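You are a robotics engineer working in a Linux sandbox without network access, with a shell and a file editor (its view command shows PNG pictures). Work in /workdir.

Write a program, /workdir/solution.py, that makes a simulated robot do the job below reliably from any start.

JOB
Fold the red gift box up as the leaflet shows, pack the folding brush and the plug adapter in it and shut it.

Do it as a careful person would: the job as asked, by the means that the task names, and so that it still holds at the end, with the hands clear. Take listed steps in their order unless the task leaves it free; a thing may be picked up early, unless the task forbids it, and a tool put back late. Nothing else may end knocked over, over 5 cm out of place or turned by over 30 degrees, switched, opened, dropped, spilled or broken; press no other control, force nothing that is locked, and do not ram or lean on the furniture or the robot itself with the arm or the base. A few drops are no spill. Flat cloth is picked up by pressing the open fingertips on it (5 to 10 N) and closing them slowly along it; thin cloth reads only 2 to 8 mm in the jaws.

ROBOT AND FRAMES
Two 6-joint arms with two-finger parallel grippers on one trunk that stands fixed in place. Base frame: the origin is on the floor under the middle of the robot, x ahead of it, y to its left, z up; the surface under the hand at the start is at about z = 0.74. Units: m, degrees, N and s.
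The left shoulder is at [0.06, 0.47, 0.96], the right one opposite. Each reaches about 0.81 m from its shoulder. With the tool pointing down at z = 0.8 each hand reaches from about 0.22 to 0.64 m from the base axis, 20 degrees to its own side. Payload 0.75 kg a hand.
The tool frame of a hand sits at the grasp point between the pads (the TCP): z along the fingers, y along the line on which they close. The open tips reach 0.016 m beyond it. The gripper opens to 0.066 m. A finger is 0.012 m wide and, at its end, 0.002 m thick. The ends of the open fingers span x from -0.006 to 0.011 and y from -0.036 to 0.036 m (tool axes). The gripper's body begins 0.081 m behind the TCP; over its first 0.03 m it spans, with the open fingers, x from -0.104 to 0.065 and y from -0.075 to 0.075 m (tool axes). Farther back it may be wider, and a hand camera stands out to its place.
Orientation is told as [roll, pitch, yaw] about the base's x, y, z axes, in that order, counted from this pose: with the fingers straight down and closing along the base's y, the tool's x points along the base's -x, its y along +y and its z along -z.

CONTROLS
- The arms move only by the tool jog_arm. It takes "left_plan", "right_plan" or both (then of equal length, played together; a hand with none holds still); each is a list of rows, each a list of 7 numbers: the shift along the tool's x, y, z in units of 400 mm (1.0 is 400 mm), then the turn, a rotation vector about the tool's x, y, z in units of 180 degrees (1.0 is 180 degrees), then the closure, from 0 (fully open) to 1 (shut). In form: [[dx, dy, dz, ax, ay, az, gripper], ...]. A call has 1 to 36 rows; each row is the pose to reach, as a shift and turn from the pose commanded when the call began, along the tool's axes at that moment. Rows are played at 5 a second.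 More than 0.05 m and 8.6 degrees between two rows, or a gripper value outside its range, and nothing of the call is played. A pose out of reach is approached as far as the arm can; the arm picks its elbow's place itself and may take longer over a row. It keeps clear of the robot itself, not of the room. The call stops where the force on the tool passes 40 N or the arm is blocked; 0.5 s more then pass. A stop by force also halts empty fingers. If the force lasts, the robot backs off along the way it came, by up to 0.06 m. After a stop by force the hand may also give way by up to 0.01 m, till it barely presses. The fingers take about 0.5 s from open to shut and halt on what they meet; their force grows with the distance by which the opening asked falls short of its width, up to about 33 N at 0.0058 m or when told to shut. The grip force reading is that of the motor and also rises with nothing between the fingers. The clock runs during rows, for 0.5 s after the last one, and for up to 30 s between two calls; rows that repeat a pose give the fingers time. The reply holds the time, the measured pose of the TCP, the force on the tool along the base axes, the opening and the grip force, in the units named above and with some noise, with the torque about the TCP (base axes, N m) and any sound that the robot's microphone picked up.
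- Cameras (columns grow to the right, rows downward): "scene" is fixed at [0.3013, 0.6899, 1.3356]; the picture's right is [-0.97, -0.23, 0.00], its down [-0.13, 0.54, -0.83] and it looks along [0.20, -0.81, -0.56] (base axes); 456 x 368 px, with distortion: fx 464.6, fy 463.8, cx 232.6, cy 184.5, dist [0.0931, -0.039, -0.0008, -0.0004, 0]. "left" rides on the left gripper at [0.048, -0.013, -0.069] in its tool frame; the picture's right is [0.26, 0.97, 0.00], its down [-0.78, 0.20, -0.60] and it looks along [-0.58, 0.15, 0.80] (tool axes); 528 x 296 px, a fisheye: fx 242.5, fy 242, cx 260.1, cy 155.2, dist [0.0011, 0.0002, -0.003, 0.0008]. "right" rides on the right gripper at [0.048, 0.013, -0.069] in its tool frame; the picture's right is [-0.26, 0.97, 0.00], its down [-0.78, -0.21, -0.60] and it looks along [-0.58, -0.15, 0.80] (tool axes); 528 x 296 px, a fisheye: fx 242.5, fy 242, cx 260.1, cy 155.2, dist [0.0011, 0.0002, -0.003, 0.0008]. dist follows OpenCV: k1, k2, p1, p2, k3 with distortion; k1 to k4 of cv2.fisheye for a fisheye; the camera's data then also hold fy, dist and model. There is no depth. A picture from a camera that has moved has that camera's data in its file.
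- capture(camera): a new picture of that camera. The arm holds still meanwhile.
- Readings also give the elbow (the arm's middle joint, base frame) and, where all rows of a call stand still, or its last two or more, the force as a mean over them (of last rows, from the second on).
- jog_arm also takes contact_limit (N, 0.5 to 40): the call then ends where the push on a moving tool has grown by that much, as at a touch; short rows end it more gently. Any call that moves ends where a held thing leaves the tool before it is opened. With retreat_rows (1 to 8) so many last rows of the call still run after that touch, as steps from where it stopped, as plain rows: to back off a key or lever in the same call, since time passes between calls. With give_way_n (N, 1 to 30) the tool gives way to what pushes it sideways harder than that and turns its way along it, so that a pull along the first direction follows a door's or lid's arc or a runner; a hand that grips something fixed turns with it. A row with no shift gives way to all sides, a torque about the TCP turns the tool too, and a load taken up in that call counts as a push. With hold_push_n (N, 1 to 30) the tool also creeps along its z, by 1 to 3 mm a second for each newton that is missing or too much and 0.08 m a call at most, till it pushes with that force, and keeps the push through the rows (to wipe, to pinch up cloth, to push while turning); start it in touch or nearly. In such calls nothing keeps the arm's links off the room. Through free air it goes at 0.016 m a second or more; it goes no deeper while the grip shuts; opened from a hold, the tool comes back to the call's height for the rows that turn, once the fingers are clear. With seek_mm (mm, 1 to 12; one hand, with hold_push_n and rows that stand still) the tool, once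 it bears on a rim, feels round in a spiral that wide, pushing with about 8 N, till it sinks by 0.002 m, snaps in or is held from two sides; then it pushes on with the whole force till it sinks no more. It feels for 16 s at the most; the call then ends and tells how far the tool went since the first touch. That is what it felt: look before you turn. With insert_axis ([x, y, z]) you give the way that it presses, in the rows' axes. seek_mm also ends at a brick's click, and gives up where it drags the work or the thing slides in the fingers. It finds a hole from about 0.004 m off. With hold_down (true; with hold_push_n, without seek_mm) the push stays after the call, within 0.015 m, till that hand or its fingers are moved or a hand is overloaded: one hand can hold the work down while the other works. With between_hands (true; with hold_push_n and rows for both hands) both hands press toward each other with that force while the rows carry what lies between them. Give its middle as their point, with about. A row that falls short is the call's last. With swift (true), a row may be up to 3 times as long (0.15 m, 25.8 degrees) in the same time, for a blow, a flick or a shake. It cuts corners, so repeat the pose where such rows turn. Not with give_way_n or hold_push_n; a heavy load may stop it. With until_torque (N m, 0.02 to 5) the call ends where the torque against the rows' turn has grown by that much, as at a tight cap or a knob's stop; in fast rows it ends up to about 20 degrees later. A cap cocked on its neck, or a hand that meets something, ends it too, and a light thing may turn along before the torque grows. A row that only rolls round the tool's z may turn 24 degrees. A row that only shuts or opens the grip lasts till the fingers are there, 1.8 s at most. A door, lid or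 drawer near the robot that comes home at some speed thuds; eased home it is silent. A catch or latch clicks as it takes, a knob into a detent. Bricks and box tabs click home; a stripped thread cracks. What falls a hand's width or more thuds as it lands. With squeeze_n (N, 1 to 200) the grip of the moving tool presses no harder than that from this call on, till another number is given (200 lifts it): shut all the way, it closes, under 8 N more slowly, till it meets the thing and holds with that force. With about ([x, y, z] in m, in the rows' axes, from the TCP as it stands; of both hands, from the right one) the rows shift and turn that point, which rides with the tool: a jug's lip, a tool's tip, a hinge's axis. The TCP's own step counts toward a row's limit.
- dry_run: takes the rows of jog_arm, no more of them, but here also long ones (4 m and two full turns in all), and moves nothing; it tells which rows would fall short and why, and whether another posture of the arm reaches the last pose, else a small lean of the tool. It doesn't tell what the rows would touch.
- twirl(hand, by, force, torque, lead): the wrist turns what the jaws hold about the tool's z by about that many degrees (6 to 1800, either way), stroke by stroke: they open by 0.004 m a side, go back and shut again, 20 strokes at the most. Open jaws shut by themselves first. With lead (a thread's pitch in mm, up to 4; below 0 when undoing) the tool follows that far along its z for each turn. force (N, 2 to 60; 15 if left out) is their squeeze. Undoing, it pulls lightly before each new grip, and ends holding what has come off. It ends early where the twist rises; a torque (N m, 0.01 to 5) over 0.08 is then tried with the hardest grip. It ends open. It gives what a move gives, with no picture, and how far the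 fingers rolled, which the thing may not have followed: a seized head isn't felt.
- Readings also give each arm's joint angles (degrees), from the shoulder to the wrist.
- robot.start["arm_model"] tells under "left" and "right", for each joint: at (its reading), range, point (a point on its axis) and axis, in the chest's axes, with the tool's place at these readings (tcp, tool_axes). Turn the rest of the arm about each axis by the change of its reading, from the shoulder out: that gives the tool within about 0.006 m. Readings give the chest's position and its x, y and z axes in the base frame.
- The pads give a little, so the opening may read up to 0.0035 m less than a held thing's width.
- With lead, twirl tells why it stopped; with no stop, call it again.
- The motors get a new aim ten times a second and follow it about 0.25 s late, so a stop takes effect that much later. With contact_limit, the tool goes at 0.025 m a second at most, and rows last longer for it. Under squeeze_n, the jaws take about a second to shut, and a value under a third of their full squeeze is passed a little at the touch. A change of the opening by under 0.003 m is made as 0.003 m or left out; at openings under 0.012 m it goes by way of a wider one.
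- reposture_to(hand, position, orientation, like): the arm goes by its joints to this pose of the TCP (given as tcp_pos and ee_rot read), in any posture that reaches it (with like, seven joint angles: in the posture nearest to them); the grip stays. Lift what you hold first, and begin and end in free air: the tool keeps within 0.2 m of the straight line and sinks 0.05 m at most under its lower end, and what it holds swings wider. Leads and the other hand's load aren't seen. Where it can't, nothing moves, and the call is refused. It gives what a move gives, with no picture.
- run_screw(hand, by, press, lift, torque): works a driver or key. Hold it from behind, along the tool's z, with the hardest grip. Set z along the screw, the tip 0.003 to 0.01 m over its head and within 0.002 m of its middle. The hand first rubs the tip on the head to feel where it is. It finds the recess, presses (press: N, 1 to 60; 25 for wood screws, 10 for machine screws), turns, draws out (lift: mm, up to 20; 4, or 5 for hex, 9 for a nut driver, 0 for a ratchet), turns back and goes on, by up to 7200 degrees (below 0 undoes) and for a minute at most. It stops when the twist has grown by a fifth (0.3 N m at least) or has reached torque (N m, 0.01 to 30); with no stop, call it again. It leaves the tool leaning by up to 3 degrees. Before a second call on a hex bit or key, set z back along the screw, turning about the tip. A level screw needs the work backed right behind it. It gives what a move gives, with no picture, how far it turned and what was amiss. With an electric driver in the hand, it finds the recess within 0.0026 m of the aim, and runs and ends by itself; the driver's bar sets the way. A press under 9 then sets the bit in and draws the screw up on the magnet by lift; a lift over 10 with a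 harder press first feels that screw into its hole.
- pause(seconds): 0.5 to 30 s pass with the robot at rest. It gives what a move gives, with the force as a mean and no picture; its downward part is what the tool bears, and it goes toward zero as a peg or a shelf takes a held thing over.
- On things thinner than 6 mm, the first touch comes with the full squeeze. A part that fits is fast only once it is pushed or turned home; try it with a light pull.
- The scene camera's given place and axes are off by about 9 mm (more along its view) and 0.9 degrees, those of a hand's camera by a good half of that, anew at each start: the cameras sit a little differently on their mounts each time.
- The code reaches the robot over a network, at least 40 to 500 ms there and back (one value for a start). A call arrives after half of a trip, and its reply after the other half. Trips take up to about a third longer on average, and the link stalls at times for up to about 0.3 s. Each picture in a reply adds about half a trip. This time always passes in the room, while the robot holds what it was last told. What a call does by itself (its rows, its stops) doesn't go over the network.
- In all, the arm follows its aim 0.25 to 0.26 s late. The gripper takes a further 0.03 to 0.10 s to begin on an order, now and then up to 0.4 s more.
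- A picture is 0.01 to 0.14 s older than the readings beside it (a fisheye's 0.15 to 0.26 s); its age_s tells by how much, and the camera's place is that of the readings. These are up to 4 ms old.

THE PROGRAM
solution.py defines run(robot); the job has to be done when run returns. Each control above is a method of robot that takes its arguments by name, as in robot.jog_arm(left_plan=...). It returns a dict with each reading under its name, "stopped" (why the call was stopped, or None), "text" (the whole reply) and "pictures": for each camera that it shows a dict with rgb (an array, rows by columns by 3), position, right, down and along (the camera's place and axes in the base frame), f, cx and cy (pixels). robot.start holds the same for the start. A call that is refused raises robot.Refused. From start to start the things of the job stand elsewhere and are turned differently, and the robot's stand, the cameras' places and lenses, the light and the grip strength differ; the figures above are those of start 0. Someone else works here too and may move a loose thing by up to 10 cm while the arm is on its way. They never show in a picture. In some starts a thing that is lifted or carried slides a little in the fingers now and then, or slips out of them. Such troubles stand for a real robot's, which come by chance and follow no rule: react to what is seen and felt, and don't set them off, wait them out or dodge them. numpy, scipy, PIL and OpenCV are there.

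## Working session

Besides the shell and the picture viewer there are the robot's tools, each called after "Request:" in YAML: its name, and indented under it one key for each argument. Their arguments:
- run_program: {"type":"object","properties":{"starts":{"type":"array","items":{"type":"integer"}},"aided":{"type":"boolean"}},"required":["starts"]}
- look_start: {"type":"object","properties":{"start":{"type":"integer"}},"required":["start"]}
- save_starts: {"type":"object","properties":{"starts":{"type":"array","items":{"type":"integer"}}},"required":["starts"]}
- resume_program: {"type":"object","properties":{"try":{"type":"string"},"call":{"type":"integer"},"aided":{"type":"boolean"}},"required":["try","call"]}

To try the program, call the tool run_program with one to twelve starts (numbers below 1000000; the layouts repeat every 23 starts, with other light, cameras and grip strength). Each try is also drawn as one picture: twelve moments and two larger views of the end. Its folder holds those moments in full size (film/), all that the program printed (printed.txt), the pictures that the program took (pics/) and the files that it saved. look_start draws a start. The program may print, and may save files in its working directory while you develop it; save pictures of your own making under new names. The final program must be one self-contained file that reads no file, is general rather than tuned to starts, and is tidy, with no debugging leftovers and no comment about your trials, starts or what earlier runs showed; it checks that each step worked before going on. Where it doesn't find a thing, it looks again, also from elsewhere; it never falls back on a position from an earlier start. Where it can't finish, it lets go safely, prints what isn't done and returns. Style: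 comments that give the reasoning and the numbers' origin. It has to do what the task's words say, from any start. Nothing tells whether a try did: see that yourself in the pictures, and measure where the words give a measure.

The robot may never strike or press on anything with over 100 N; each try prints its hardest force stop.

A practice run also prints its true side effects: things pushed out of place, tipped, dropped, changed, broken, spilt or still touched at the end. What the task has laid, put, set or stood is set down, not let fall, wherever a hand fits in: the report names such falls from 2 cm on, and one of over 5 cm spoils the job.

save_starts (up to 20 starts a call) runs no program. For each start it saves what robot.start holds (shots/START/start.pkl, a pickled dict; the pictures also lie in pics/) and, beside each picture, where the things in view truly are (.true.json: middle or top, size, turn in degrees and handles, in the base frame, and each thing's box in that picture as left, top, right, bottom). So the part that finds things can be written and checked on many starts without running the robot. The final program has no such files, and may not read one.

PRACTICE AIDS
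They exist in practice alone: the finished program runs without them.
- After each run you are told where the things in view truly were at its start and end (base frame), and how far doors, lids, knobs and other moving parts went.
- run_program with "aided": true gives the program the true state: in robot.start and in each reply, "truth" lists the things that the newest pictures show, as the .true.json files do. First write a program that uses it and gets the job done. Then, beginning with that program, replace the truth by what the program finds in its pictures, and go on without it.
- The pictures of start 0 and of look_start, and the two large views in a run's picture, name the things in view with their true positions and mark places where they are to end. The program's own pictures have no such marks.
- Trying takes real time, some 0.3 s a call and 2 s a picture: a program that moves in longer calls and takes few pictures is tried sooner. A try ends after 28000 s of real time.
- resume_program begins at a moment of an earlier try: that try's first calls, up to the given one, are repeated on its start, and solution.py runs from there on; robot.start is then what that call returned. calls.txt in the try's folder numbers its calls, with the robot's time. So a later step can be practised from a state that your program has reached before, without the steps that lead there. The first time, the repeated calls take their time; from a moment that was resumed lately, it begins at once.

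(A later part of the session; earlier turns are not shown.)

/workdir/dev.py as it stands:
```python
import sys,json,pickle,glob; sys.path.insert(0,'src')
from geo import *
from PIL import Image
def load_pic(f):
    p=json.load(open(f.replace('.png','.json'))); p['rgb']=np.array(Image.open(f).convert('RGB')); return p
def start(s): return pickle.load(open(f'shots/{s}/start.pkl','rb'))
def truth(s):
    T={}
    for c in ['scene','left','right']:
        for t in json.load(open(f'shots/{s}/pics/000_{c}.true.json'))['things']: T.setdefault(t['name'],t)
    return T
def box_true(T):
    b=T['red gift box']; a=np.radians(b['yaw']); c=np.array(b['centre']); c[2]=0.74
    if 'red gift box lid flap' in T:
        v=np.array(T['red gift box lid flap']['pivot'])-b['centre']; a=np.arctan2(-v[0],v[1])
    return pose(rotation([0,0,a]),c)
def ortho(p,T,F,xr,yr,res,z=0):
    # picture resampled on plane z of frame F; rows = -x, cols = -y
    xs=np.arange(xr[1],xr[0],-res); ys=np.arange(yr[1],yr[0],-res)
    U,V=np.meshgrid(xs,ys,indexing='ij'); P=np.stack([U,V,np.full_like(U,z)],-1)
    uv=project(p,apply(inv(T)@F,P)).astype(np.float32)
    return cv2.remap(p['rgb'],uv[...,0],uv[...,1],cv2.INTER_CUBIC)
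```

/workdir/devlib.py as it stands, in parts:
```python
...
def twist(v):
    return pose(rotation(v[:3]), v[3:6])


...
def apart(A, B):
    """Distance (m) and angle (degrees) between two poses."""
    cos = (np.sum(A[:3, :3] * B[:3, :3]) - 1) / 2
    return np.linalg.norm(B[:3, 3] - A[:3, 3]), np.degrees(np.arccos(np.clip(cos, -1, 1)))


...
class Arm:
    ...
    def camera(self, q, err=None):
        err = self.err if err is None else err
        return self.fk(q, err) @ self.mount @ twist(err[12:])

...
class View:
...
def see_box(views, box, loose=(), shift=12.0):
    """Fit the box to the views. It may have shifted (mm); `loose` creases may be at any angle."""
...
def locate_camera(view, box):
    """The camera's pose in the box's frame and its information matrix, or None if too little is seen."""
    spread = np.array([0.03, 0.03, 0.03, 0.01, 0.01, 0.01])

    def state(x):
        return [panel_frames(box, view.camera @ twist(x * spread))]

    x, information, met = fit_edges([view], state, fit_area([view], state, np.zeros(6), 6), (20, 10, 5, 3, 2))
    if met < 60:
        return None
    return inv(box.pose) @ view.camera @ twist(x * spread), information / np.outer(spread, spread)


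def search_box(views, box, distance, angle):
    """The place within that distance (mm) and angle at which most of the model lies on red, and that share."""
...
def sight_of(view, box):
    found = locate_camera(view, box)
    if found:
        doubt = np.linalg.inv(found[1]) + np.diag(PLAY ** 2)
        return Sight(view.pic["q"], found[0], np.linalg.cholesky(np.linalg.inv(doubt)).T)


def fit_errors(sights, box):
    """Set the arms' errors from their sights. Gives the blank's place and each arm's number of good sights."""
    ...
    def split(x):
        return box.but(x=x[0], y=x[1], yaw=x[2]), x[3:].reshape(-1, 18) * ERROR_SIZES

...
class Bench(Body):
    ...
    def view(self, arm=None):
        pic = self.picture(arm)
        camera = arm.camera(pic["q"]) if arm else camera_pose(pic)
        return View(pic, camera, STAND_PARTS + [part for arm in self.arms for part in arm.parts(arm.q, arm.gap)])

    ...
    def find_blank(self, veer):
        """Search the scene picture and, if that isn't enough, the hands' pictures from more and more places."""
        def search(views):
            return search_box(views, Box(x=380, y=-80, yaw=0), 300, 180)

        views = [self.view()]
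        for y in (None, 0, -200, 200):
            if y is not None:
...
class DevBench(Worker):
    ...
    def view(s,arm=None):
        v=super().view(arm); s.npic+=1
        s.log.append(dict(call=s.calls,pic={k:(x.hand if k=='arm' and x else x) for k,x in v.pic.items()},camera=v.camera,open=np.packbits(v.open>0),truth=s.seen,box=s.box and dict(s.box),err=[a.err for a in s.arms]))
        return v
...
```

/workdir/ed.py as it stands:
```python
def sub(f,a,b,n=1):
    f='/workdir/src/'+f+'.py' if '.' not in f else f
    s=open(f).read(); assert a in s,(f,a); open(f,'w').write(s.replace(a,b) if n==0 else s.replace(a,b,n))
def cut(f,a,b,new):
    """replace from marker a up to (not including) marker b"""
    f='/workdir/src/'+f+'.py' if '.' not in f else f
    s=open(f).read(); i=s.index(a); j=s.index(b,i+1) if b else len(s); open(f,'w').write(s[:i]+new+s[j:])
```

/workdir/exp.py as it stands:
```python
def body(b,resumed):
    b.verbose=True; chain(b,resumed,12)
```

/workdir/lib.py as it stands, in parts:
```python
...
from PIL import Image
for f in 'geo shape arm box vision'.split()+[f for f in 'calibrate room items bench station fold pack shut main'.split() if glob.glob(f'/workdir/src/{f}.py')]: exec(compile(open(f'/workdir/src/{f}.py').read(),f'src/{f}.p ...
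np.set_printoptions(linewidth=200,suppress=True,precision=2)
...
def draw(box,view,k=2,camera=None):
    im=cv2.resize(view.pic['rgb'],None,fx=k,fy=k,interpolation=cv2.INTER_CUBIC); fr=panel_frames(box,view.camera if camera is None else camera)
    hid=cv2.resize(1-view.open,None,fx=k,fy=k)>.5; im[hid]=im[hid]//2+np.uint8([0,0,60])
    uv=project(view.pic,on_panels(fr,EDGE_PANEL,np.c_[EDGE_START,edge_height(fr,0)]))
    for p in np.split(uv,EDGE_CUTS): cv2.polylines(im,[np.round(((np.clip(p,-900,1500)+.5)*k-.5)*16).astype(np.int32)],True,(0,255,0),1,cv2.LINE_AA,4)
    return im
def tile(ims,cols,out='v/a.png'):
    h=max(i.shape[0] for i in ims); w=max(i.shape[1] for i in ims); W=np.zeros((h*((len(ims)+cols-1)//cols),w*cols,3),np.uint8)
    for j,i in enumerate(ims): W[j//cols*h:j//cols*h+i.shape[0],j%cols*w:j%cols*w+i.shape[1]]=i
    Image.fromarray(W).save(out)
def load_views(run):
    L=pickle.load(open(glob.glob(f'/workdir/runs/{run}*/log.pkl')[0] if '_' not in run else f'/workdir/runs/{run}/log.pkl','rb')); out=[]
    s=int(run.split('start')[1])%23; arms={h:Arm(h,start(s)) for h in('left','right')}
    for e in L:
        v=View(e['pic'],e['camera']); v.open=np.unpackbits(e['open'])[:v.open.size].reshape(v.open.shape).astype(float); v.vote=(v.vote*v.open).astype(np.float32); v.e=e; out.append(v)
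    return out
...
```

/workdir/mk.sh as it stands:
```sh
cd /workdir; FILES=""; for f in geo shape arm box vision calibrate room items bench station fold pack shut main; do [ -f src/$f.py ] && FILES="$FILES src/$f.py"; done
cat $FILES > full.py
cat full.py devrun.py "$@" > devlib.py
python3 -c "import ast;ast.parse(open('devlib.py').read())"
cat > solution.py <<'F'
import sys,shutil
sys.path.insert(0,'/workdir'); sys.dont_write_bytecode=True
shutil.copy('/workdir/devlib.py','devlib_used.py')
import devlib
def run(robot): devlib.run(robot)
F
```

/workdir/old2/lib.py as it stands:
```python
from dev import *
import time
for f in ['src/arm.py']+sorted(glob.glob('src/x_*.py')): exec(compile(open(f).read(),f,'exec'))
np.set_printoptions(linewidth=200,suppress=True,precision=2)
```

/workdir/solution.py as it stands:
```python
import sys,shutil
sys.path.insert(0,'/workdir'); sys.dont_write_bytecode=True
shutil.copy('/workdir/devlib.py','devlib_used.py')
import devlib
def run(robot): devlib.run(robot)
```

```bash
cd /workdir && cat > t.py <<'E'
from lib import *
V=load_views('088_start11')
b=Box(x=302,y=-42,yaw=-10)
tile([draw(b,v,1) for v in V[:8]],3)
E
python3 t.py
```

```text
(no output)
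```

View /workdir/v/a.png

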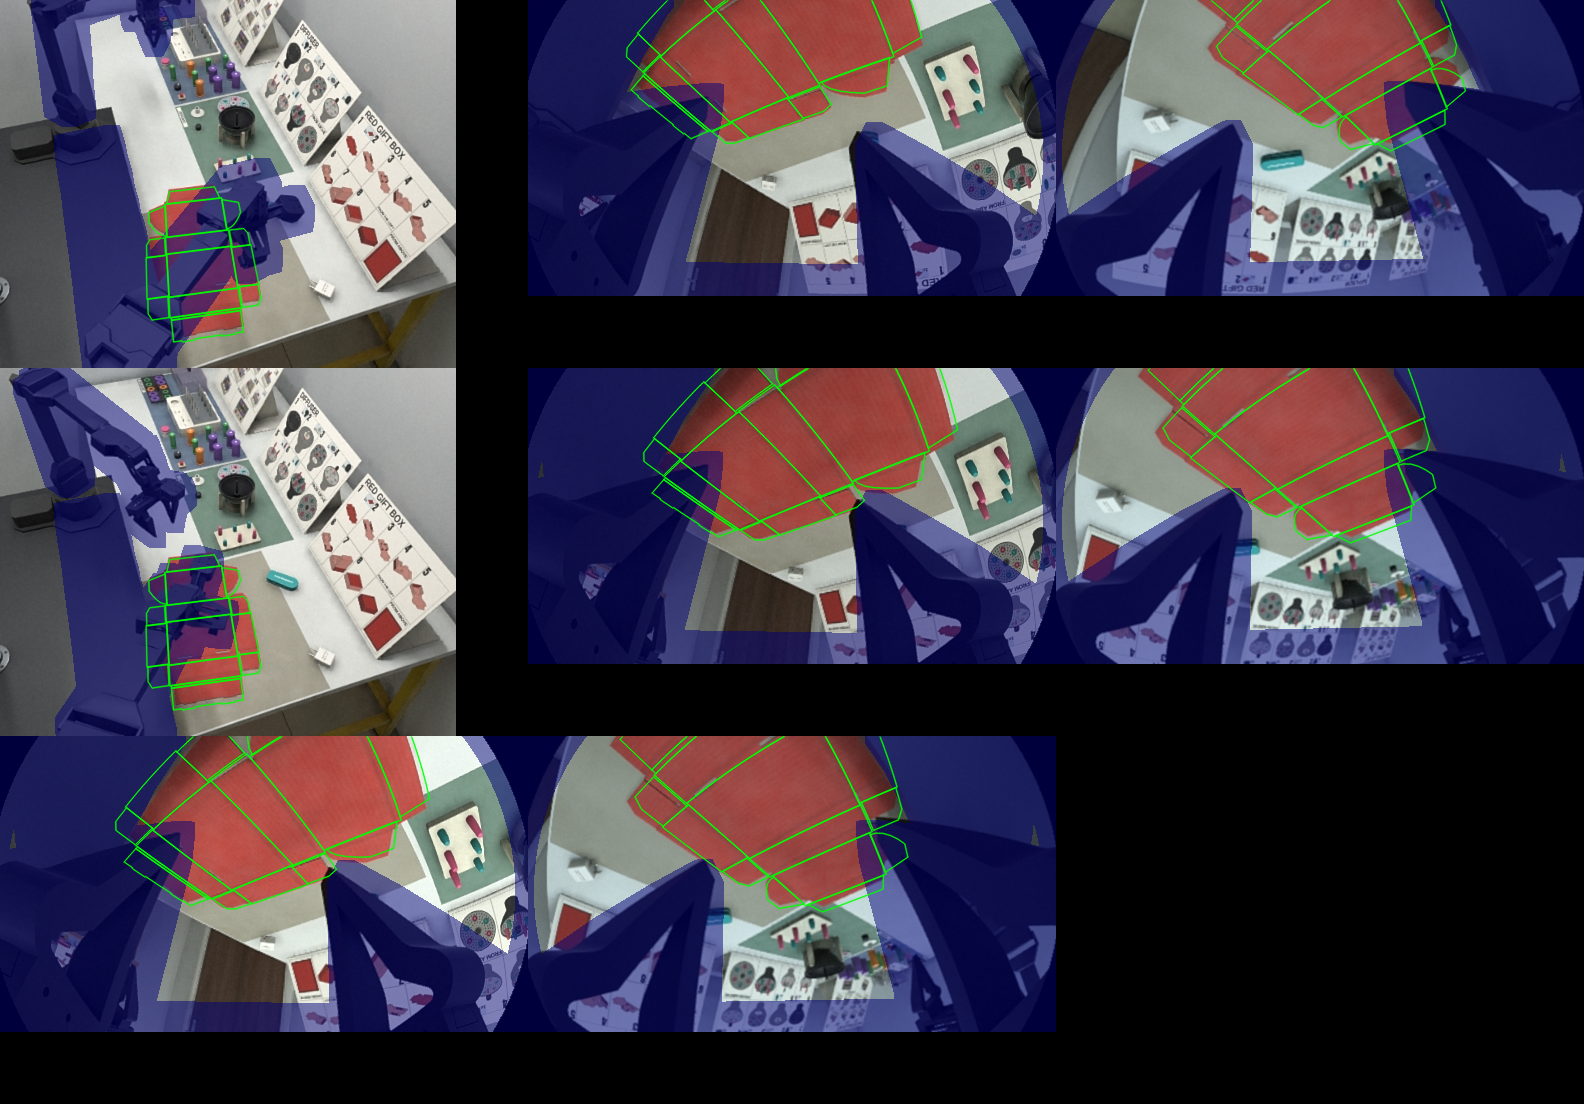

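```bash
cd /workdir && cat > e.py <<'E'
from ed import *
sub('vision','''    """The camera's pose in the box's frame and its information matrix, or None if too little is seen."""''','''    """The camera's pose in the box's frame, its information matrix, and how many points of the outline were met."""''')
sub('vision','''    if met < 60:
        return None
    return inv(box.pose) @ view.camera @ twist(x * spread), information / np.outer(spread, spread)''','''    return inv(box.pose) @ view.camera @ twist(x * spread), information / np.outer(spread, spread), met''')
sub('calibrate','''    found = locate_camera(view, box)
    if found:
        doubt = np.linalg.inv(found[1]) + np.diag(PLAY ** 2)
        return Sight(view.pic["q"], found[0], np.linalg.cholesky(np.linalg.inv(doubt)).T)''','''    camera, information, met = locate_camera(view, box)
    if met >= 60:
        doubt = np.linalg.inv(information) + np.diag(PLAY ** 2)
        return Sight(view.pic["q"], camera, np.linalg.cholesky(np.linalg.inv(doubt)).T)''')
E
python3 e.py; cat > t.py <<'E'
from lib import *
import sys
for run in sys.argv[1:]:
    V=load_views(run)
    n=0
    while V[n].e['box'] is None: n+=1
    views=V[:n+2]
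    t=[t for t in V[0].e['truth'] if t['name']=='red gift box']
    print(run,n,t and (t[0]['centre'],t[0]['yaw']))
    t0=time.time()
    first=search_box(views,Box(x=380,y=-80,yaw=0),300,180)
    print('  first',{k:round(float(x),1) for k,x in first[0].items()},'%.2f'%first[1],'%.1fs'%(time.time()-t0))
    for flip in range(0,360,90):
        t0=time.time()
        b,share=search_box(views,Box(x=380,y=-80,yaw=first[0]['yaw']+flip),300,36)
        print('  ',{k:round(float(x),1) for k,x in b.items()},'%.2f'%share,[locate_camera(v,b)[2] for v in views],'%.1fs'%(time.time()-t0))
E
python3 t.py 088_start11 086_start0 086_start2 088_start4 088_start7
```

```text
088_start11 4 ([0.302, -0.042, 0.741], -10.0)
  first {'x': 306.0, 'y': 58.0, 'yaw': 176.0} 0.74 5.0s
   {'x': 306.0, 'y': 66.0, 'yaw': 176.0} 0.74 [44, 28, 14, 38, 40, 28] 2.7s
   {'x': 214.0, 'y': 66.0, 'yaw': -134.0} 0.56 [13, 13, 11, 12, 7, 8] 2.8s
   {'x': 300.0, 'y': -54.0, 'yaw': -8.0} 0.75 [93, 97, 105, 110, 98, 111] 2.6s
   {'x': 292.0, 'y': 14.0, 'yaw': 126.0} 0.61 [6, 25, 1, 6, 13, 2] 2.9s
086_start0 1 ([0.3, -0.108, 0.741], -17.0)
  first {'x': 294.0, 'y': -140.0, 'yaw': -20.0} 0.81 2.3s
   {'x': 294.0, 'y': -140.0, 'yaw': -20.0} 0.81 [136, 93, 104] 1.3s
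   {'x': 292.0, 'y': -124.0, 'yaw': 110.0} 0.61 [16, 1, 3] 1.4s
   {'x': 326.0, 'y': -34.0, 'yaw': 164.0} 0.78 [53, 24, 34] 1.3s
   {'x': 180.0, 'y': -166.0, 'yaw': -70.0} 0.55 [13, 5, 14] 1.3s
086_start2 1 ([0.346, -0.166, 0.741], -4.0)
  first {'x': 348.0, 'y': -174.0, 'yaw': -8.0} 0.87 2.2s
   {'x': 348.0, 'y': -174.0, 'yaw': -8.0} 0.87 [204, 100, 115] 1.3s
   {'x': 344.0, 'y': -118.0, 'yaw': 122.0} 0.61 [22, 6, 7] 1.4s
   {'x': 360.0, 'y': -74.0, 'yaw': 176.0} 0.83 [60, 26, 37] 1.3s
   {'x': 254.0, 'y': -158.0, 'yaw': -58.0} 0.56 [20, 6, 17] 1.3s
088_start4 1 ([0.329, -0.018, 0.741], 37.0)
  first {'x': 342.0, 'y': -12.0, 'yaw': 40.0} 0.69 2.3s
   {'x': 346.0, 'y': -6.0, 'yaw': 40.0} 0.68 [135, 91, 103] 1.2s
   {'x': 326.0, 'y': -6.0, 'yaw': 90.0} 0.57 [11, 9, 4] 1.3s
   {'x': 266.0, 'y': 62.0, 'yaw': -136.0} 0.65 [30, 33, 29] 1.2s
   {'x': 218.0, 'y': -14.0, 'yaw': -90.0} 0.52 [18, 3, 7] 1.4s
088_start7 1 ([0.305, -0.032, 0.741], -29.0)
  first {'x': 298.0, 'y': -36.0, 'yaw': -32.0} 0.80 2.1s
   {'x': 294.0, 'y': -40.0, 'yaw': -32.0} 0.80 [121, 97, 109] 1.2s
   {'x': 298.0, 'y': -8.0, 'yaw': 98.0} 0.60 [18, 3, 9] 1.4s
   {'x': 352.0, 'y': 54.0, 'yaw': 148.0} 0.78 [38, 34, 41] 1.3s
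   {'x': 180.0, 'y': -46.0, 'yaw': -82.0} 0.55 [8, 6, 6] 1.5s
```

```bash
cd /workdir && cat > e.py <<'E'
from ed import *
sub('bench','''        def search(views):
            return search_box(views, Box(x=380, y=-80, yaw=0), 300, 180)
''','''        def search(views):
            # By area the blank is much the same end for end, so its edges tell which way round it lies.
            found = [search_box(views, Box(x=380, y=-80, yaw=yaw), 300, 42) for yaw in (0, 90, 180, -90)]
            return max(found, key=lambda entry: sum(locate_camera(view, entry[0])[2] for view in views))
''')
E
python3 e.py; cat > t.py <<'E'
from lib import *
import sys
for run in sys.argv[1:]:
    L=pickle.load(open(f'runs/{run}/log.pkl','rb')); last=None; out=[]
    for i,e in enumerate(L[:75]):
        t=[t for t in e['truth'] if t['name']=='red gift box']
        b=e['box'] and (round(e['box']['x']),round(e['box']['y']),round(e['box']['yaw']))
        out.append('%d:%s%s'%(i,(e['pic']['arm'] or 's')[0],b if not last or not b or np.abs(np.subtract(b,last)).max()>3 else '')+(' T%s'%(t[0]['centre'][:2],) if t and t[0]['centre']!=globals().get('tc') else ''))
        if t: tc=t[0]['centre']
        if not last or not b or np.abs(np.subtract(b,last)).max()>3: last=b
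    print(run,' '.join(o for o in out if len(o)>5 or 's' in o))
E
python3 t.py 086_start0 086_start2 088_start4 088_start7 088_start9; grep -h 'MARK s0' runs/08[68]*/dev.txt
```

```text
086_start0 0:sNone T[0.3, -0.108] 1:l(320, -142, -16) 3:l(294, -140, -20) 5:l(300, -104, -18) 27:s 28:l(320, -142, -16) 30:l(292, -122, -24) 32:l(302, -104, -19) 33:l(297, -104, -17) 63:r T[0.274, -0.099] 66:r(274, -97, -18) 67:r T[0.263, -0.098] 68:r(268, -97, -18) T[0.257, -0.101] 69:l(266, -87, -18) T[0.26, -0.103] 71:r(259, -101, -18) 72:l(337, -39, 14) T[0.336, -0.04] 73:l(385, 30, 40) T[0.325, -0.016]
086_start2 0:sNone T[0.346, -0.166] 1:l(354, -186, -4) 3:l(348, -174, -8) 5:l(340, -164, -4) 23:r(340, -168, -4) 27:s 28:l(352, -86, -180) 30:l(342, -168, -4) 32:l(339, -163, -4) 45:r(338, -167, -4) 63:r(334, -168, -4) T[0.336, -0.165] 64:r(326, -168, -4) T[0.327, -0.166] 65:l(318, -168, -5) T[0.323, -0.167] 68:r(399, -169, 0) T[0.406, -0.166] 69:r(400, -165, 0) T[0.407, -0.166] 70:l T[0.412, -0.165] 72:l(406, -167, 0) 73:l T[0.41, -0.164]
088_start4 0:sNone T[0.329, -0.018] 1:l(354, 0, 36) 3:l(342, -12, 40) 5:l(324, -19, 37) 36:l(320, -18, 37) T[0.328, -0.018] 39:l(325, -20, 37) T[0.326, -0.018] 41:l(320, -18, 37) 42:l T[0.328, -0.018] 45:l(346, -43, 33) T[0.353, -0.044] 48:l(370, -70, 30) T[0.381, -0.071] 50:r(374, -70, 31) 51:l T[0.387, -0.067] 53:r(381, -66, 30) 54:l(380, -70, 31) T[0.388, -0.066] 56:r(382, -66, 31) 57:l T[0.389, -0.065] 60:l T[0.396, -0.061] 62:r(390, -60, 33) 63:l(355, 9, 30) T[0.362, 0.01] 66:l T[0.358, 0.007] 69:l(351, 9, 31) T[0.357, 0.007] 72:l T[0.357, 0.008]
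088_start7 0:sNone T[0.305, -0.032] 1:l(308, -54, -28) 3:l(298, -36, -32) 5:l(304, -29, -28) 10:l(305, -33, -29) 36:l(295, -70, -30) T[0.296, -0.065] 39:l(289, -69, -30) T[0.289, -0.064] 42:l(282, -68, -30) T[0.28, -0.065] 44:r(277, -68, -30) 45:l T[0.279, -0.065] 48:l(356, -30, -6) T[0.34, -0.061] 50:r(337, -64, -10) 53:l(355, 50, -90) T[0.334, -0.05] 55:r(331, -54, -14) 56:l(333, 35, -81) T[0.264, -0.005] 58:r(261, -7, -35) 61:l(371, -90, -40) T[0.375, -0.084] 64:l T[0.384, -0.093] 66:r(381, -97, -40) 67:l T[0.386, -0.101] 69:r(383, -106, -39) 70:l T[0.387, -0.104] 73:l T[0.395, -0.109]
088_start9 0:sNone T[0.32, -0.137] 1:l(332, -142, -20) 3:l(314, -148, -24) 5:l(321, -139, -18) 17:r(317, -138, -17) 36:l T[0.315, -0.137] 38:r(312, -139, -17) 39:l(308, -139, -17) T[0.303, -0.135] 41:r(301, -136, -17) 42:l T[0.3, -0.136] 44:r(297, -137, -17) 45:l(400, -89, -10) T[0.402, -0.085] 48:l T[0.405, -0.084] 50:r(402, -85, -9) 51:l T[0.407, -0.083] 54:l T[0.407, -0.083] 57:l T[0.409, -0.083] 59:l(407, -84, -8) 60:l T[0.406, -0.082] 62:l(403, -83, -9) 63:l T[0.405, -0.081] 69:l T[0.405, -0.08] 72:l(295, -110, 0) T[0.297, -0.113] 74:l(294, -114, 0)
MARK s0 192 pics 62 wall 105 cpu 26 sim 286
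MARK s0 109 pics 35 wall 63 cpu 15 sim 176
MARK s0 191 pics 62 wall 106 cpu 26 sim 289
MARK s0 107 pics 35 wall 63 cpu 16 sim 174
MARK s0 107 pics 35 wall 66 cpu 15 sim 150
MARK s0 106 pics 35 wall 65 cpu 15 sim 147
MARK s0 109 pics 35 wall 69 cpu 15 sim 158
MARK s0 105 pics 35 wall 73 cpu 15 sim 177
MARK s0 107 pics 35 wall 68 cpu 15 sim 154
```

```bash
cd /workdir && cat > t.py <<'E'
from lib import *
import sys
for run in sys.argv[1:]:
    V=load_views(run); s=int(run.split('start')[1])%23
    ck=sorted(glob.glob(f'runs/{run}/ck_s0*'))[0]
    import devlib; sys.modules['devlib']=devlib
    b=pickle.load(open(ck,'rb')); arms={a.hand:a for a in b.arms}
    for a in b.arms: a.err=np.zeros(18)
    box=Box(V[3].e['box']); sights={a:[] for a in b.arms}; views=V[3:27]; n=[]
    for v in views:
        v.pic['arm']=arms[v.pic['arm']]
        cam,inf,met=locate_camera(v,box); n.append(met)
        sg=sight_of(v,box)
        if sg:
            sights[v.pic['arm']].append(sg); box,good=fit_errors(sights,box)
    for v in views: v.camera=v.pic['arm'].camera(v.pic['q'])
    before,after=(see_box(p,box) for p in (views[:2],views[-2:]))
    print(run,n,good,apart(before.pose,after.pose))
E
python3 t.py 086_start0 086_start2 086_start3 088_start4 088_start7 088_start9 088_start10 088_start12
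```

```text
086_start0 [88, 113, 62, 56, 86, 69, 59, 86, 69, 54, 28, 88, 75, 61, 59, 81, 119, 123, 78, 97, 82, 83, 94, 110] [8, 11] (np.float64(9.832602487335077e-05), np.float64(0.019916219414955878))
086_start2 [104, 109, 120, 100, 72, 108, 91, 60, 86, 113, 85, 87, 55, 38, 39, 98, 88, 126, 59, 104, 89, 108, 121, 108] [12, 8] (np.float64(0.00015593321898967508), np.float64(0.04427951552919557))
086_start3 [114, 118, 118, 100, 110, 75, 114, 112, 90, 96, 102, 83, 77, 84, 151, 98, 130, 79, 102, 126, 85, 77, 111, 125] [12, 12] (np.float64(0.0002299525302832206), np.float64(0.029974576945826368))
088_start4 [90, 86, 132, 71, 65, 83, 104, 98, 118, 78, 43, 85, 90, 85, 101, 87, 93, 128, 88, 100, 61, 74, 77, 93] [11, 12] (np.float64(6.896354234548894e-05), np.float64(0.0751491970950361))
088_start7 [101, 109, 112, 77, 96, 74, 72, 79, 134, 103, 66, 60, 111, 99, 64, 97, 119, 88, 83, 87, 75, 57, 110, 103] [12, 11] (np.float64(0.00012047568799794018), np.float64(0.0219470362022692))
088_start9 [96, 128, 84, 105, 71, 96, 76, 57, 82, 82, 70, 69, 67, 99, 82, 124, 111, 118, 95, 56, 62, 103, 91, 121] [11, 11] (np.float64(0.0006511845215486157), np.float64(0.03133950864083731))
088_start10 [134, 107, 102, 55, 113, 130, 67, 111, 133, 101, 116, 63, 63, 51, 91, 128, 51, 99, 101, 103, 100, 104, 108, 100] [11, 10] (np.float64(0.0003924288744692961), np.float64(0.10648040360941383))
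088_start12 [93, 78, 135, 80, 51, 63, 62, 92, 100, 80, 56, 81, 79, 42, 39, 56, 95, 85, 83, 116, 72, 72, 98, 79] [10, 9] (np.float64(0.00022825169698681235), np.float64(0.04943126841650669))
```

```bash
cd /workdir && python3 - <<'E'
from ed import *
sub('calibrate','met >= 60','met >= 45')
E
python3 t.py 086_start0 086_start2 088_start10 088_start12 | sed 's/\[[0-9, ]\{40,\}\]//'; cat src/arm.py
```

```text
086_start0  [11, 12] (np.float64(0.00016482539740523752), np.float64(0.05294349663956197))
086_start2  [12, 11] (np.float64(0.0003547815970058041), np.float64(0.046519845222189875))
088_start10  [12, 12] (np.float64(0.0002673106107018499), np.float64(0.14379689889111882))
088_start12  [12, 10] (np.float64(5.399106679924545e-05), np.float64(0.0778546833220209))


# -------------------------------------------------------------------- arms

class Trouble(Exception):
    """A step did not go as planned."""


DOWN = turn(1, 180)
LINKS = 0.3059, 0.3, 0.2          # upper arm, forearm, wrist to TCP (arm_model)
KINK = np.radians(11.31)          # the upper arm's bend: its angle less the shoulder's reading
LIMITS = np.radians([[-175, -92.7, -9.3, -175, -105, -175], [175, 81.3, 166.7, 175, 126, 175]])
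STIFFNESS = np.degrees([0.9, 4.6, 4.0, 0.6, 0.65, 0.18])  # N m / rad, from pressing on the table
JOINTS = [0, 1, 3, 4, 5, 6]       # of the seven readings; the third never moves


class Arm:
    """Kinematics and servo model of one arm.

    `err` holds what the readings don't know: the base's turn and shift (6), the joints'
    zero errors (6) and the camera's mount (6). Poses that include it are called true.
    """

    def __init__(self, hand, start):
        self.hand = hand
        self.mirror = np.array([-1, 1, 1, -1, 1, -1]) if hand == "left" else np.ones(6)
        self.kink = np.array([0, KINK, -KINK, 0, 0, 0])
        self.shoulder = np.add(start["arm_model"][hand]["point"][1], start["chest position"])
        self.err = np.zeros(18)
        self.update(start)
        self.mount = inv(self.read) @ camera_pose(start["pictures"][hand])
        self.command = self.read      # the pose last commanded
        self.aim = self.q             # the joints that command is to give
        self.sense = np.zeros(6)      # the way each joint last moved
        self.closure = 0.0
        self.load = None              # the held item's middle in the tool frame, and its half sizes (mm)
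        self.busy = False             # at work, and not to be sent out of the way

    def update(self, reply):
        R = Rotation.from_euler("xyz", reply[self.hand + "_ee_rot"], degrees=True).as_matrix()
        self.read = pose(R, reply[self.hand + "_tcp_pos"]) @ DOWN
        q = np.radians(reply[self.hand + "_joint angles"])[JOINTS] * self.mirror + self.kink
        self.q = self.refine(q, self.read)
        self.gap = 1000 * reply[self.hand + "_finger_gap"]
        self.force = np.array(reply.get(self.hand + "_mean force", reply[self.hand + "_force"]))

    def chain(self, q, err):
        """Frames after each joint, and the tool's."""
        q = np.asarray(q) + err[6:12]
        T, frames = pose(p=self.shoulder) @ twist(err), []
        for i, (axis, length) in enumerate(zip((2, 1, 1, 2, 1, 2), (0, 0, LINKS[0], LINKS[1], 0, 0))):
            T = T @ pose(p=length * Z) @ about(axis, q[..., i])
            frames.append(T)
        return frames + [T @ pose(p=LINKS[2] * Z)]

    def fk(self, q, err=None):
        return self.chain(q, self.err if err is None else err)[-1]

    def nominal(self, q):
        return self.fk(q, np.zeros(18))

    def axes(self, q):
        """Origins and axes of the joints, and the tool's pose."""
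        frames = self.chain(q, np.zeros(18))
        axes = [T[:3, k] for T, k in zip(frames, (2, 1, 1, 2, 1, 2))]
        return np.array(frames)[:6, :3, 3], np.array(axes), frames[-1]

    def refine(self, q, read):
        """The joint readings are rounded to 0.1 degrees; the pose reading is finer."""
        at, axes, T = self.axes(q)
        J = np.vstack([np.cross(axes, T[:3, 3] - at).T, 0.1 * axes.T])
        e = np.r_[read[:3, 3] - T[:3, 3], 0.1 * rotvec(read[:3, :3] @ T[:3, :3].T)]
        return q + np.linalg.solve(J.T @ J + 1e-4 * np.eye(6), J.T @ e)

    def ik(self, T):
        """Joints for true poses, elbow up and wrist not flipped; NaN where out of reach."""
        T = inv(pose(p=self.shoulder) @ twist(self.err)) @ T
        x, y, z = np.moveaxis(T[..., :3, 3] - LINKS[2] * T[..., :3, 2], -1, 0)
        a, b = LINKS[:2]
        cos = (x * x + y * y + z * z - a * a - b * b) / (2 * a * b)
        bend = np.arccos(np.where(np.abs(cos) < 1, cos, np.nan))
        waist = np.arctan2(y, x)
        lift = np.arctan2(np.hypot(x, y), z) - np.arctan2(b * np.sin(bend), a + b * np.cos(bend))
        M = about(1, -lift - bend) @ about(2, -waist) @ T
        wrist = [np.arctan2(M[..., 1, 2], M[..., 0, 2]), np.arccos(np.clip(M[..., 2, 2], -1, 1)),
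                 np.arctan2(M[..., 2, 1], -M[..., 2, 0])]
        return np.stack([waist, lift, bend] + wrist, -1) - self.err[6:12]

    def slack(self, q):
        """Degrees left along a joint path (last but one axis) to a limit or a singular posture."""
        room = np.degrees(np.minimum(q - LIMITS[0], LIMITS[1] - q))
        room[..., 1] *= 2         # a degree at the shoulder is worth more than one at the wrist
        room[..., 2] = np.minimum(room[..., 2], np.degrees(q[..., 2]) - 15)
        room[..., 4] = np.minimum(room[..., 4], np.degrees(q[..., 4]) - 8)
        jump = np.abs(np.diff(q, axis=-2)).max((-1, -2), initial=0) > 2.2
        return np.where(jump, -99, np.nan_to_num(room, nan=-99).min((-1, -2)))

    @property
    def now(self):
        return self.fk(self.q)

    @property
    def goal(self):
        return self.fk(self.aim)

    @property
    def empty(self):
        return self.gap < 66 * (1 - self.closure) + 1.5

    def heading(self, points):
        """The direction (degrees) from the shoulder to points."""
        x, y, _ = np.moveaxis(points - self.shoulder, -1, 0)
        return np.degrees(np.arctan2(y, x))

    def camera(self, q, err=None):
        err = self.err if err is None else err
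        return self.fk(q, err) @ self.mount @ twist(err[12:])

    def parts(self, q, gap):
        """Points that span the hand's parts, the forearm and the upper arm."""
        frames = self.chain(q, self.err)
        return [apply(frames[-1], p) for p in hand_parts(gap)] + [apply(frames[i], LINK_POINTS) for i in (2, 1)]

    def off_stand(self, q, gap):
        """Distance (mm) of the hand from the limit at the robot's stand, which goes by the readings."""
        hand = apply(self.nominal(q), hand_points(gap))
        return 1000 * np.maximum(hand[..., 0] - STAND[0], hand[..., 2] - STAND[1]).min(-1)

    def clearance(self, q, gap, points):
        """Least distance (mm) of hand, load and forearm from the points and the stand, for each posture."""
        frames = self.chain(q, self.err)
        p = apply(inv(frames[2]), points)
        p[..., 2] -= np.clip(p[..., 2], 0, LINKS[1])
        forearm = 1000 * np.linalg.norm(p, axis=-1).min(-1, initial=1) - 45
        # The stand's limit has its own margin, so it weighs less than real things.
        stand = self.off_stand(q, gap)
        stand = np.where(stand > 0, 10 + 3 * stand, stand)
        distances = [hand_distance(frames[-1], gap, points), forearm, stand]
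        if self.load:
            outside = 1000 * np.abs(apply(inv(frames[-1] @ self.load[0]), points)) - self.load[1]
            distances.append(block(*np.moveaxis(outside, -1, 0)).min(-1))
        return np.min(distances, 0)

    def play_of(self, q):
        """How far each joint sags under the links' weight, and the friction band by which it trails.

        Masses and bands were fitted to free moves.
        """
        at, axes, T = self.axes(q)
        weight = np.zeros(6)
        for mass, centre, n in ((0.8, (at[1] + at[2]) / 2, 2), (0.75, (at[2] + at[4]) / 2, 4),
                                (0.75, apply(T, mm(-15, 0, -120)), 6), (0.1, apply(T, mm(0, 0, -148)), 5)):
            weight[:n] += np.sum(axes[:n] * np.cross(centre - at[:n], -9.81 * mass * Z), 1)
        return (np.radians([0, 0.158, 0.18, 0.65, 0.45, 0]) * weight,
                np.radians([0.26, 0.13 + 0.08 * abs(weight[1]), 0.45, 0.12, 0.09, 0.22]))

    def lead(self, q, push):
        """The command that brings the soft joints to q and has them push with that force (N)."""
        at, axes, T = self.axes(q)
        sag, band = self.play_of(q)
        self.sense = np.clip(self.sense + (q - self.aim) / np.radians(0.08), -1, 1)
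        self.aim = q
        return q - sag + self.sense * band + np.cross(axes, T[:3, 3] - at) @ push / STIFFNESS

    def note_stop(self):
        """A stop makes the measured pose the command; by the time of the reading, the arm has sagged from it."""
        sag, band = self.play_of(self.q)
        self.command = self.nominal(self.q - sag + np.clip(sag, -band, band))


def closure_for(gap):
    return float(np.clip(1 - gap / 66, 0, 1))


class Body:
    """Plays paths of true poses on the robot and takes pictures."""

    def __init__(self, robot):
        self.robot = robot
        self.arms = [Arm(hand, robot.start) for hand in ("left", "right")]
        self.reply = robot.start
        self.clicks = 0           # how many have been heard

    def call(self, control, **arguments):
        try:
            reply = getattr(self.robot, control)(**arguments)
        except self.robot.Refused as refusal:
            raise Trouble(f"{control} was refused: {refusal}")
        self.clicks += "".join(re.findall("heard:.*", reply["text"])).count("click")
        if "left_tcp_pos" in reply:
            self.reply = reply
            for arm in self.arms:
                arm.update(reply)
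        return reply

    def sync(self, arm, q):
        """Go to joints q close by. Rows are relative to the last command; this makes it known exactly."""
        q = arm.lead(q, np.zeros(3))
        T = arm.nominal(q)
        like = np.zeros(7)
        like[JOINTS] = np.degrees((q - arm.kink) * arm.mirror)
        angles = Rotation.from_matrix((T @ DOWN)[:3, :3]).as_euler("xyz", degrees=True)
        self.call("reposture_to", hand=arm.hand, position=T[:3, 3].tolist(), orientation=angles.tolist(),
                  like=like.tolist())
        arm.command = T

    def play(self, arm, joints, gap=None, push=0.0, hold=0, **options):
        self.together([(arm, joints, gap, push)], hold, **options)

    def together(self, tracks, hold=0, **options):
        """Play equally long tracks (arm, joints, gaps in mm, push in N: downward or a vector)."""
        arms, paths = [track[0] for track in tracks], []
        for arm, joints, gap, push in tracks:
            gaps = np.broadcast_to(66 * (1 - arm.closure) if gap is None else gap, len(joints))
            push = -push * Z if np.isscalar(push) else push
            paths.append([(arm.nominal(arm.lead(q, push)), closure_for(g)) for q, g in zip(joints, gaps)])
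        rows, last = [], [arm.command for arm in arms]
        for goals in zip(*paths):
            n = max(len(polyline([A, B], 0.048, 8.3)) - 1 for A, (B, _) in zip(last, goals))
            rows += [[(between(A, B, k / n), c) for A, (B, c) in zip(last, goals)] for k in range(1, n + 1)]
            last = [B for B, _ in goals]
        rows += rows[-1:] * hold
        while rows:
            plans = {arm.hand + "_plan": [] for arm in arms}
            for row in rows[:36]:
                for arm, (T, closure) in zip(arms, row):
                    D = inv(arm.command) @ T
                    plans[arm.hand + "_plan"].append([*D[:3, 3] / 0.4, *rotvec(D[:3, :3]) / np.pi, closure])
            stopped = self.call("jog_arm", **{k: np.array(v).tolist() for k, v in plans.items()}, **options)["stopped"]
            for arm, (T, closure) in zip(arms, row):
                arm.command, arm.closure = T, closure
                if stopped:
                    arm.note_stop()
            # Card that snaps over between the fingers ends a call as a lost load would; then the rest follows.
            snapped = re.search(r"row (\d+).*left the tool", stopped or "")
            if stopped and (not snapped or any(arm.load for arm in arms)):
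                for arm in arms:
                    arm.aim = arm.q
                raise Trouble(f"the arm was stopped: {stopped}")
            rows = rows[min(int(snapped[1]), len(rows) - 1) if snapped else 36:]

    def go(self, arm, *poses, step=0.015, degrees=5, **how):
        """Follow straight pieces through true poses."""
        joints = arm.ik(polyline([arm.goal, *poses], step, degrees))
        if arm.slack(joints) < -4:
            raise Trouble(f"the {arm.hand} arm cannot follow its path")
        self.play(arm, joints[1:], **how)

    def swing(self, arm, *postures, **how):
        """Go through postures along straight lines in joint space."""
        corners = [arm.aim, *postures]
        dense = np.vstack([np.linspace(a, b, int(np.abs(b - a).max() / 0.015) + 2) for a, b in zip(corners, postures)])
        poses, keep = arm.fk(dense), [0]
        for i in range(1, len(dense)):
            d, a = apart(poses[keep[-1]], poses[i])
            if d > 0.03 or a > 6.5:
                keep.append(i)
        self.play(arm, np.vstack([dense[keep[1:]], postures[-1]]), **how)

    def wait(self, seconds):
        self.call("pause", seconds=seconds)

    def picture(self, arm=None):
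        name = arm.hand if arm else "scene"
        pic = dict(self.call("capture", camera=name)["pictures"][name], arm=arm)
        if arm:
            pic.update(q=arm.refine(arm.q, camera_pose(pic) @ inv(arm.mount)), gap=arm.gap)
        return pic
```

```bash
cd /workdir && sh mk.sh exp.py
```

```text
(no output)
```

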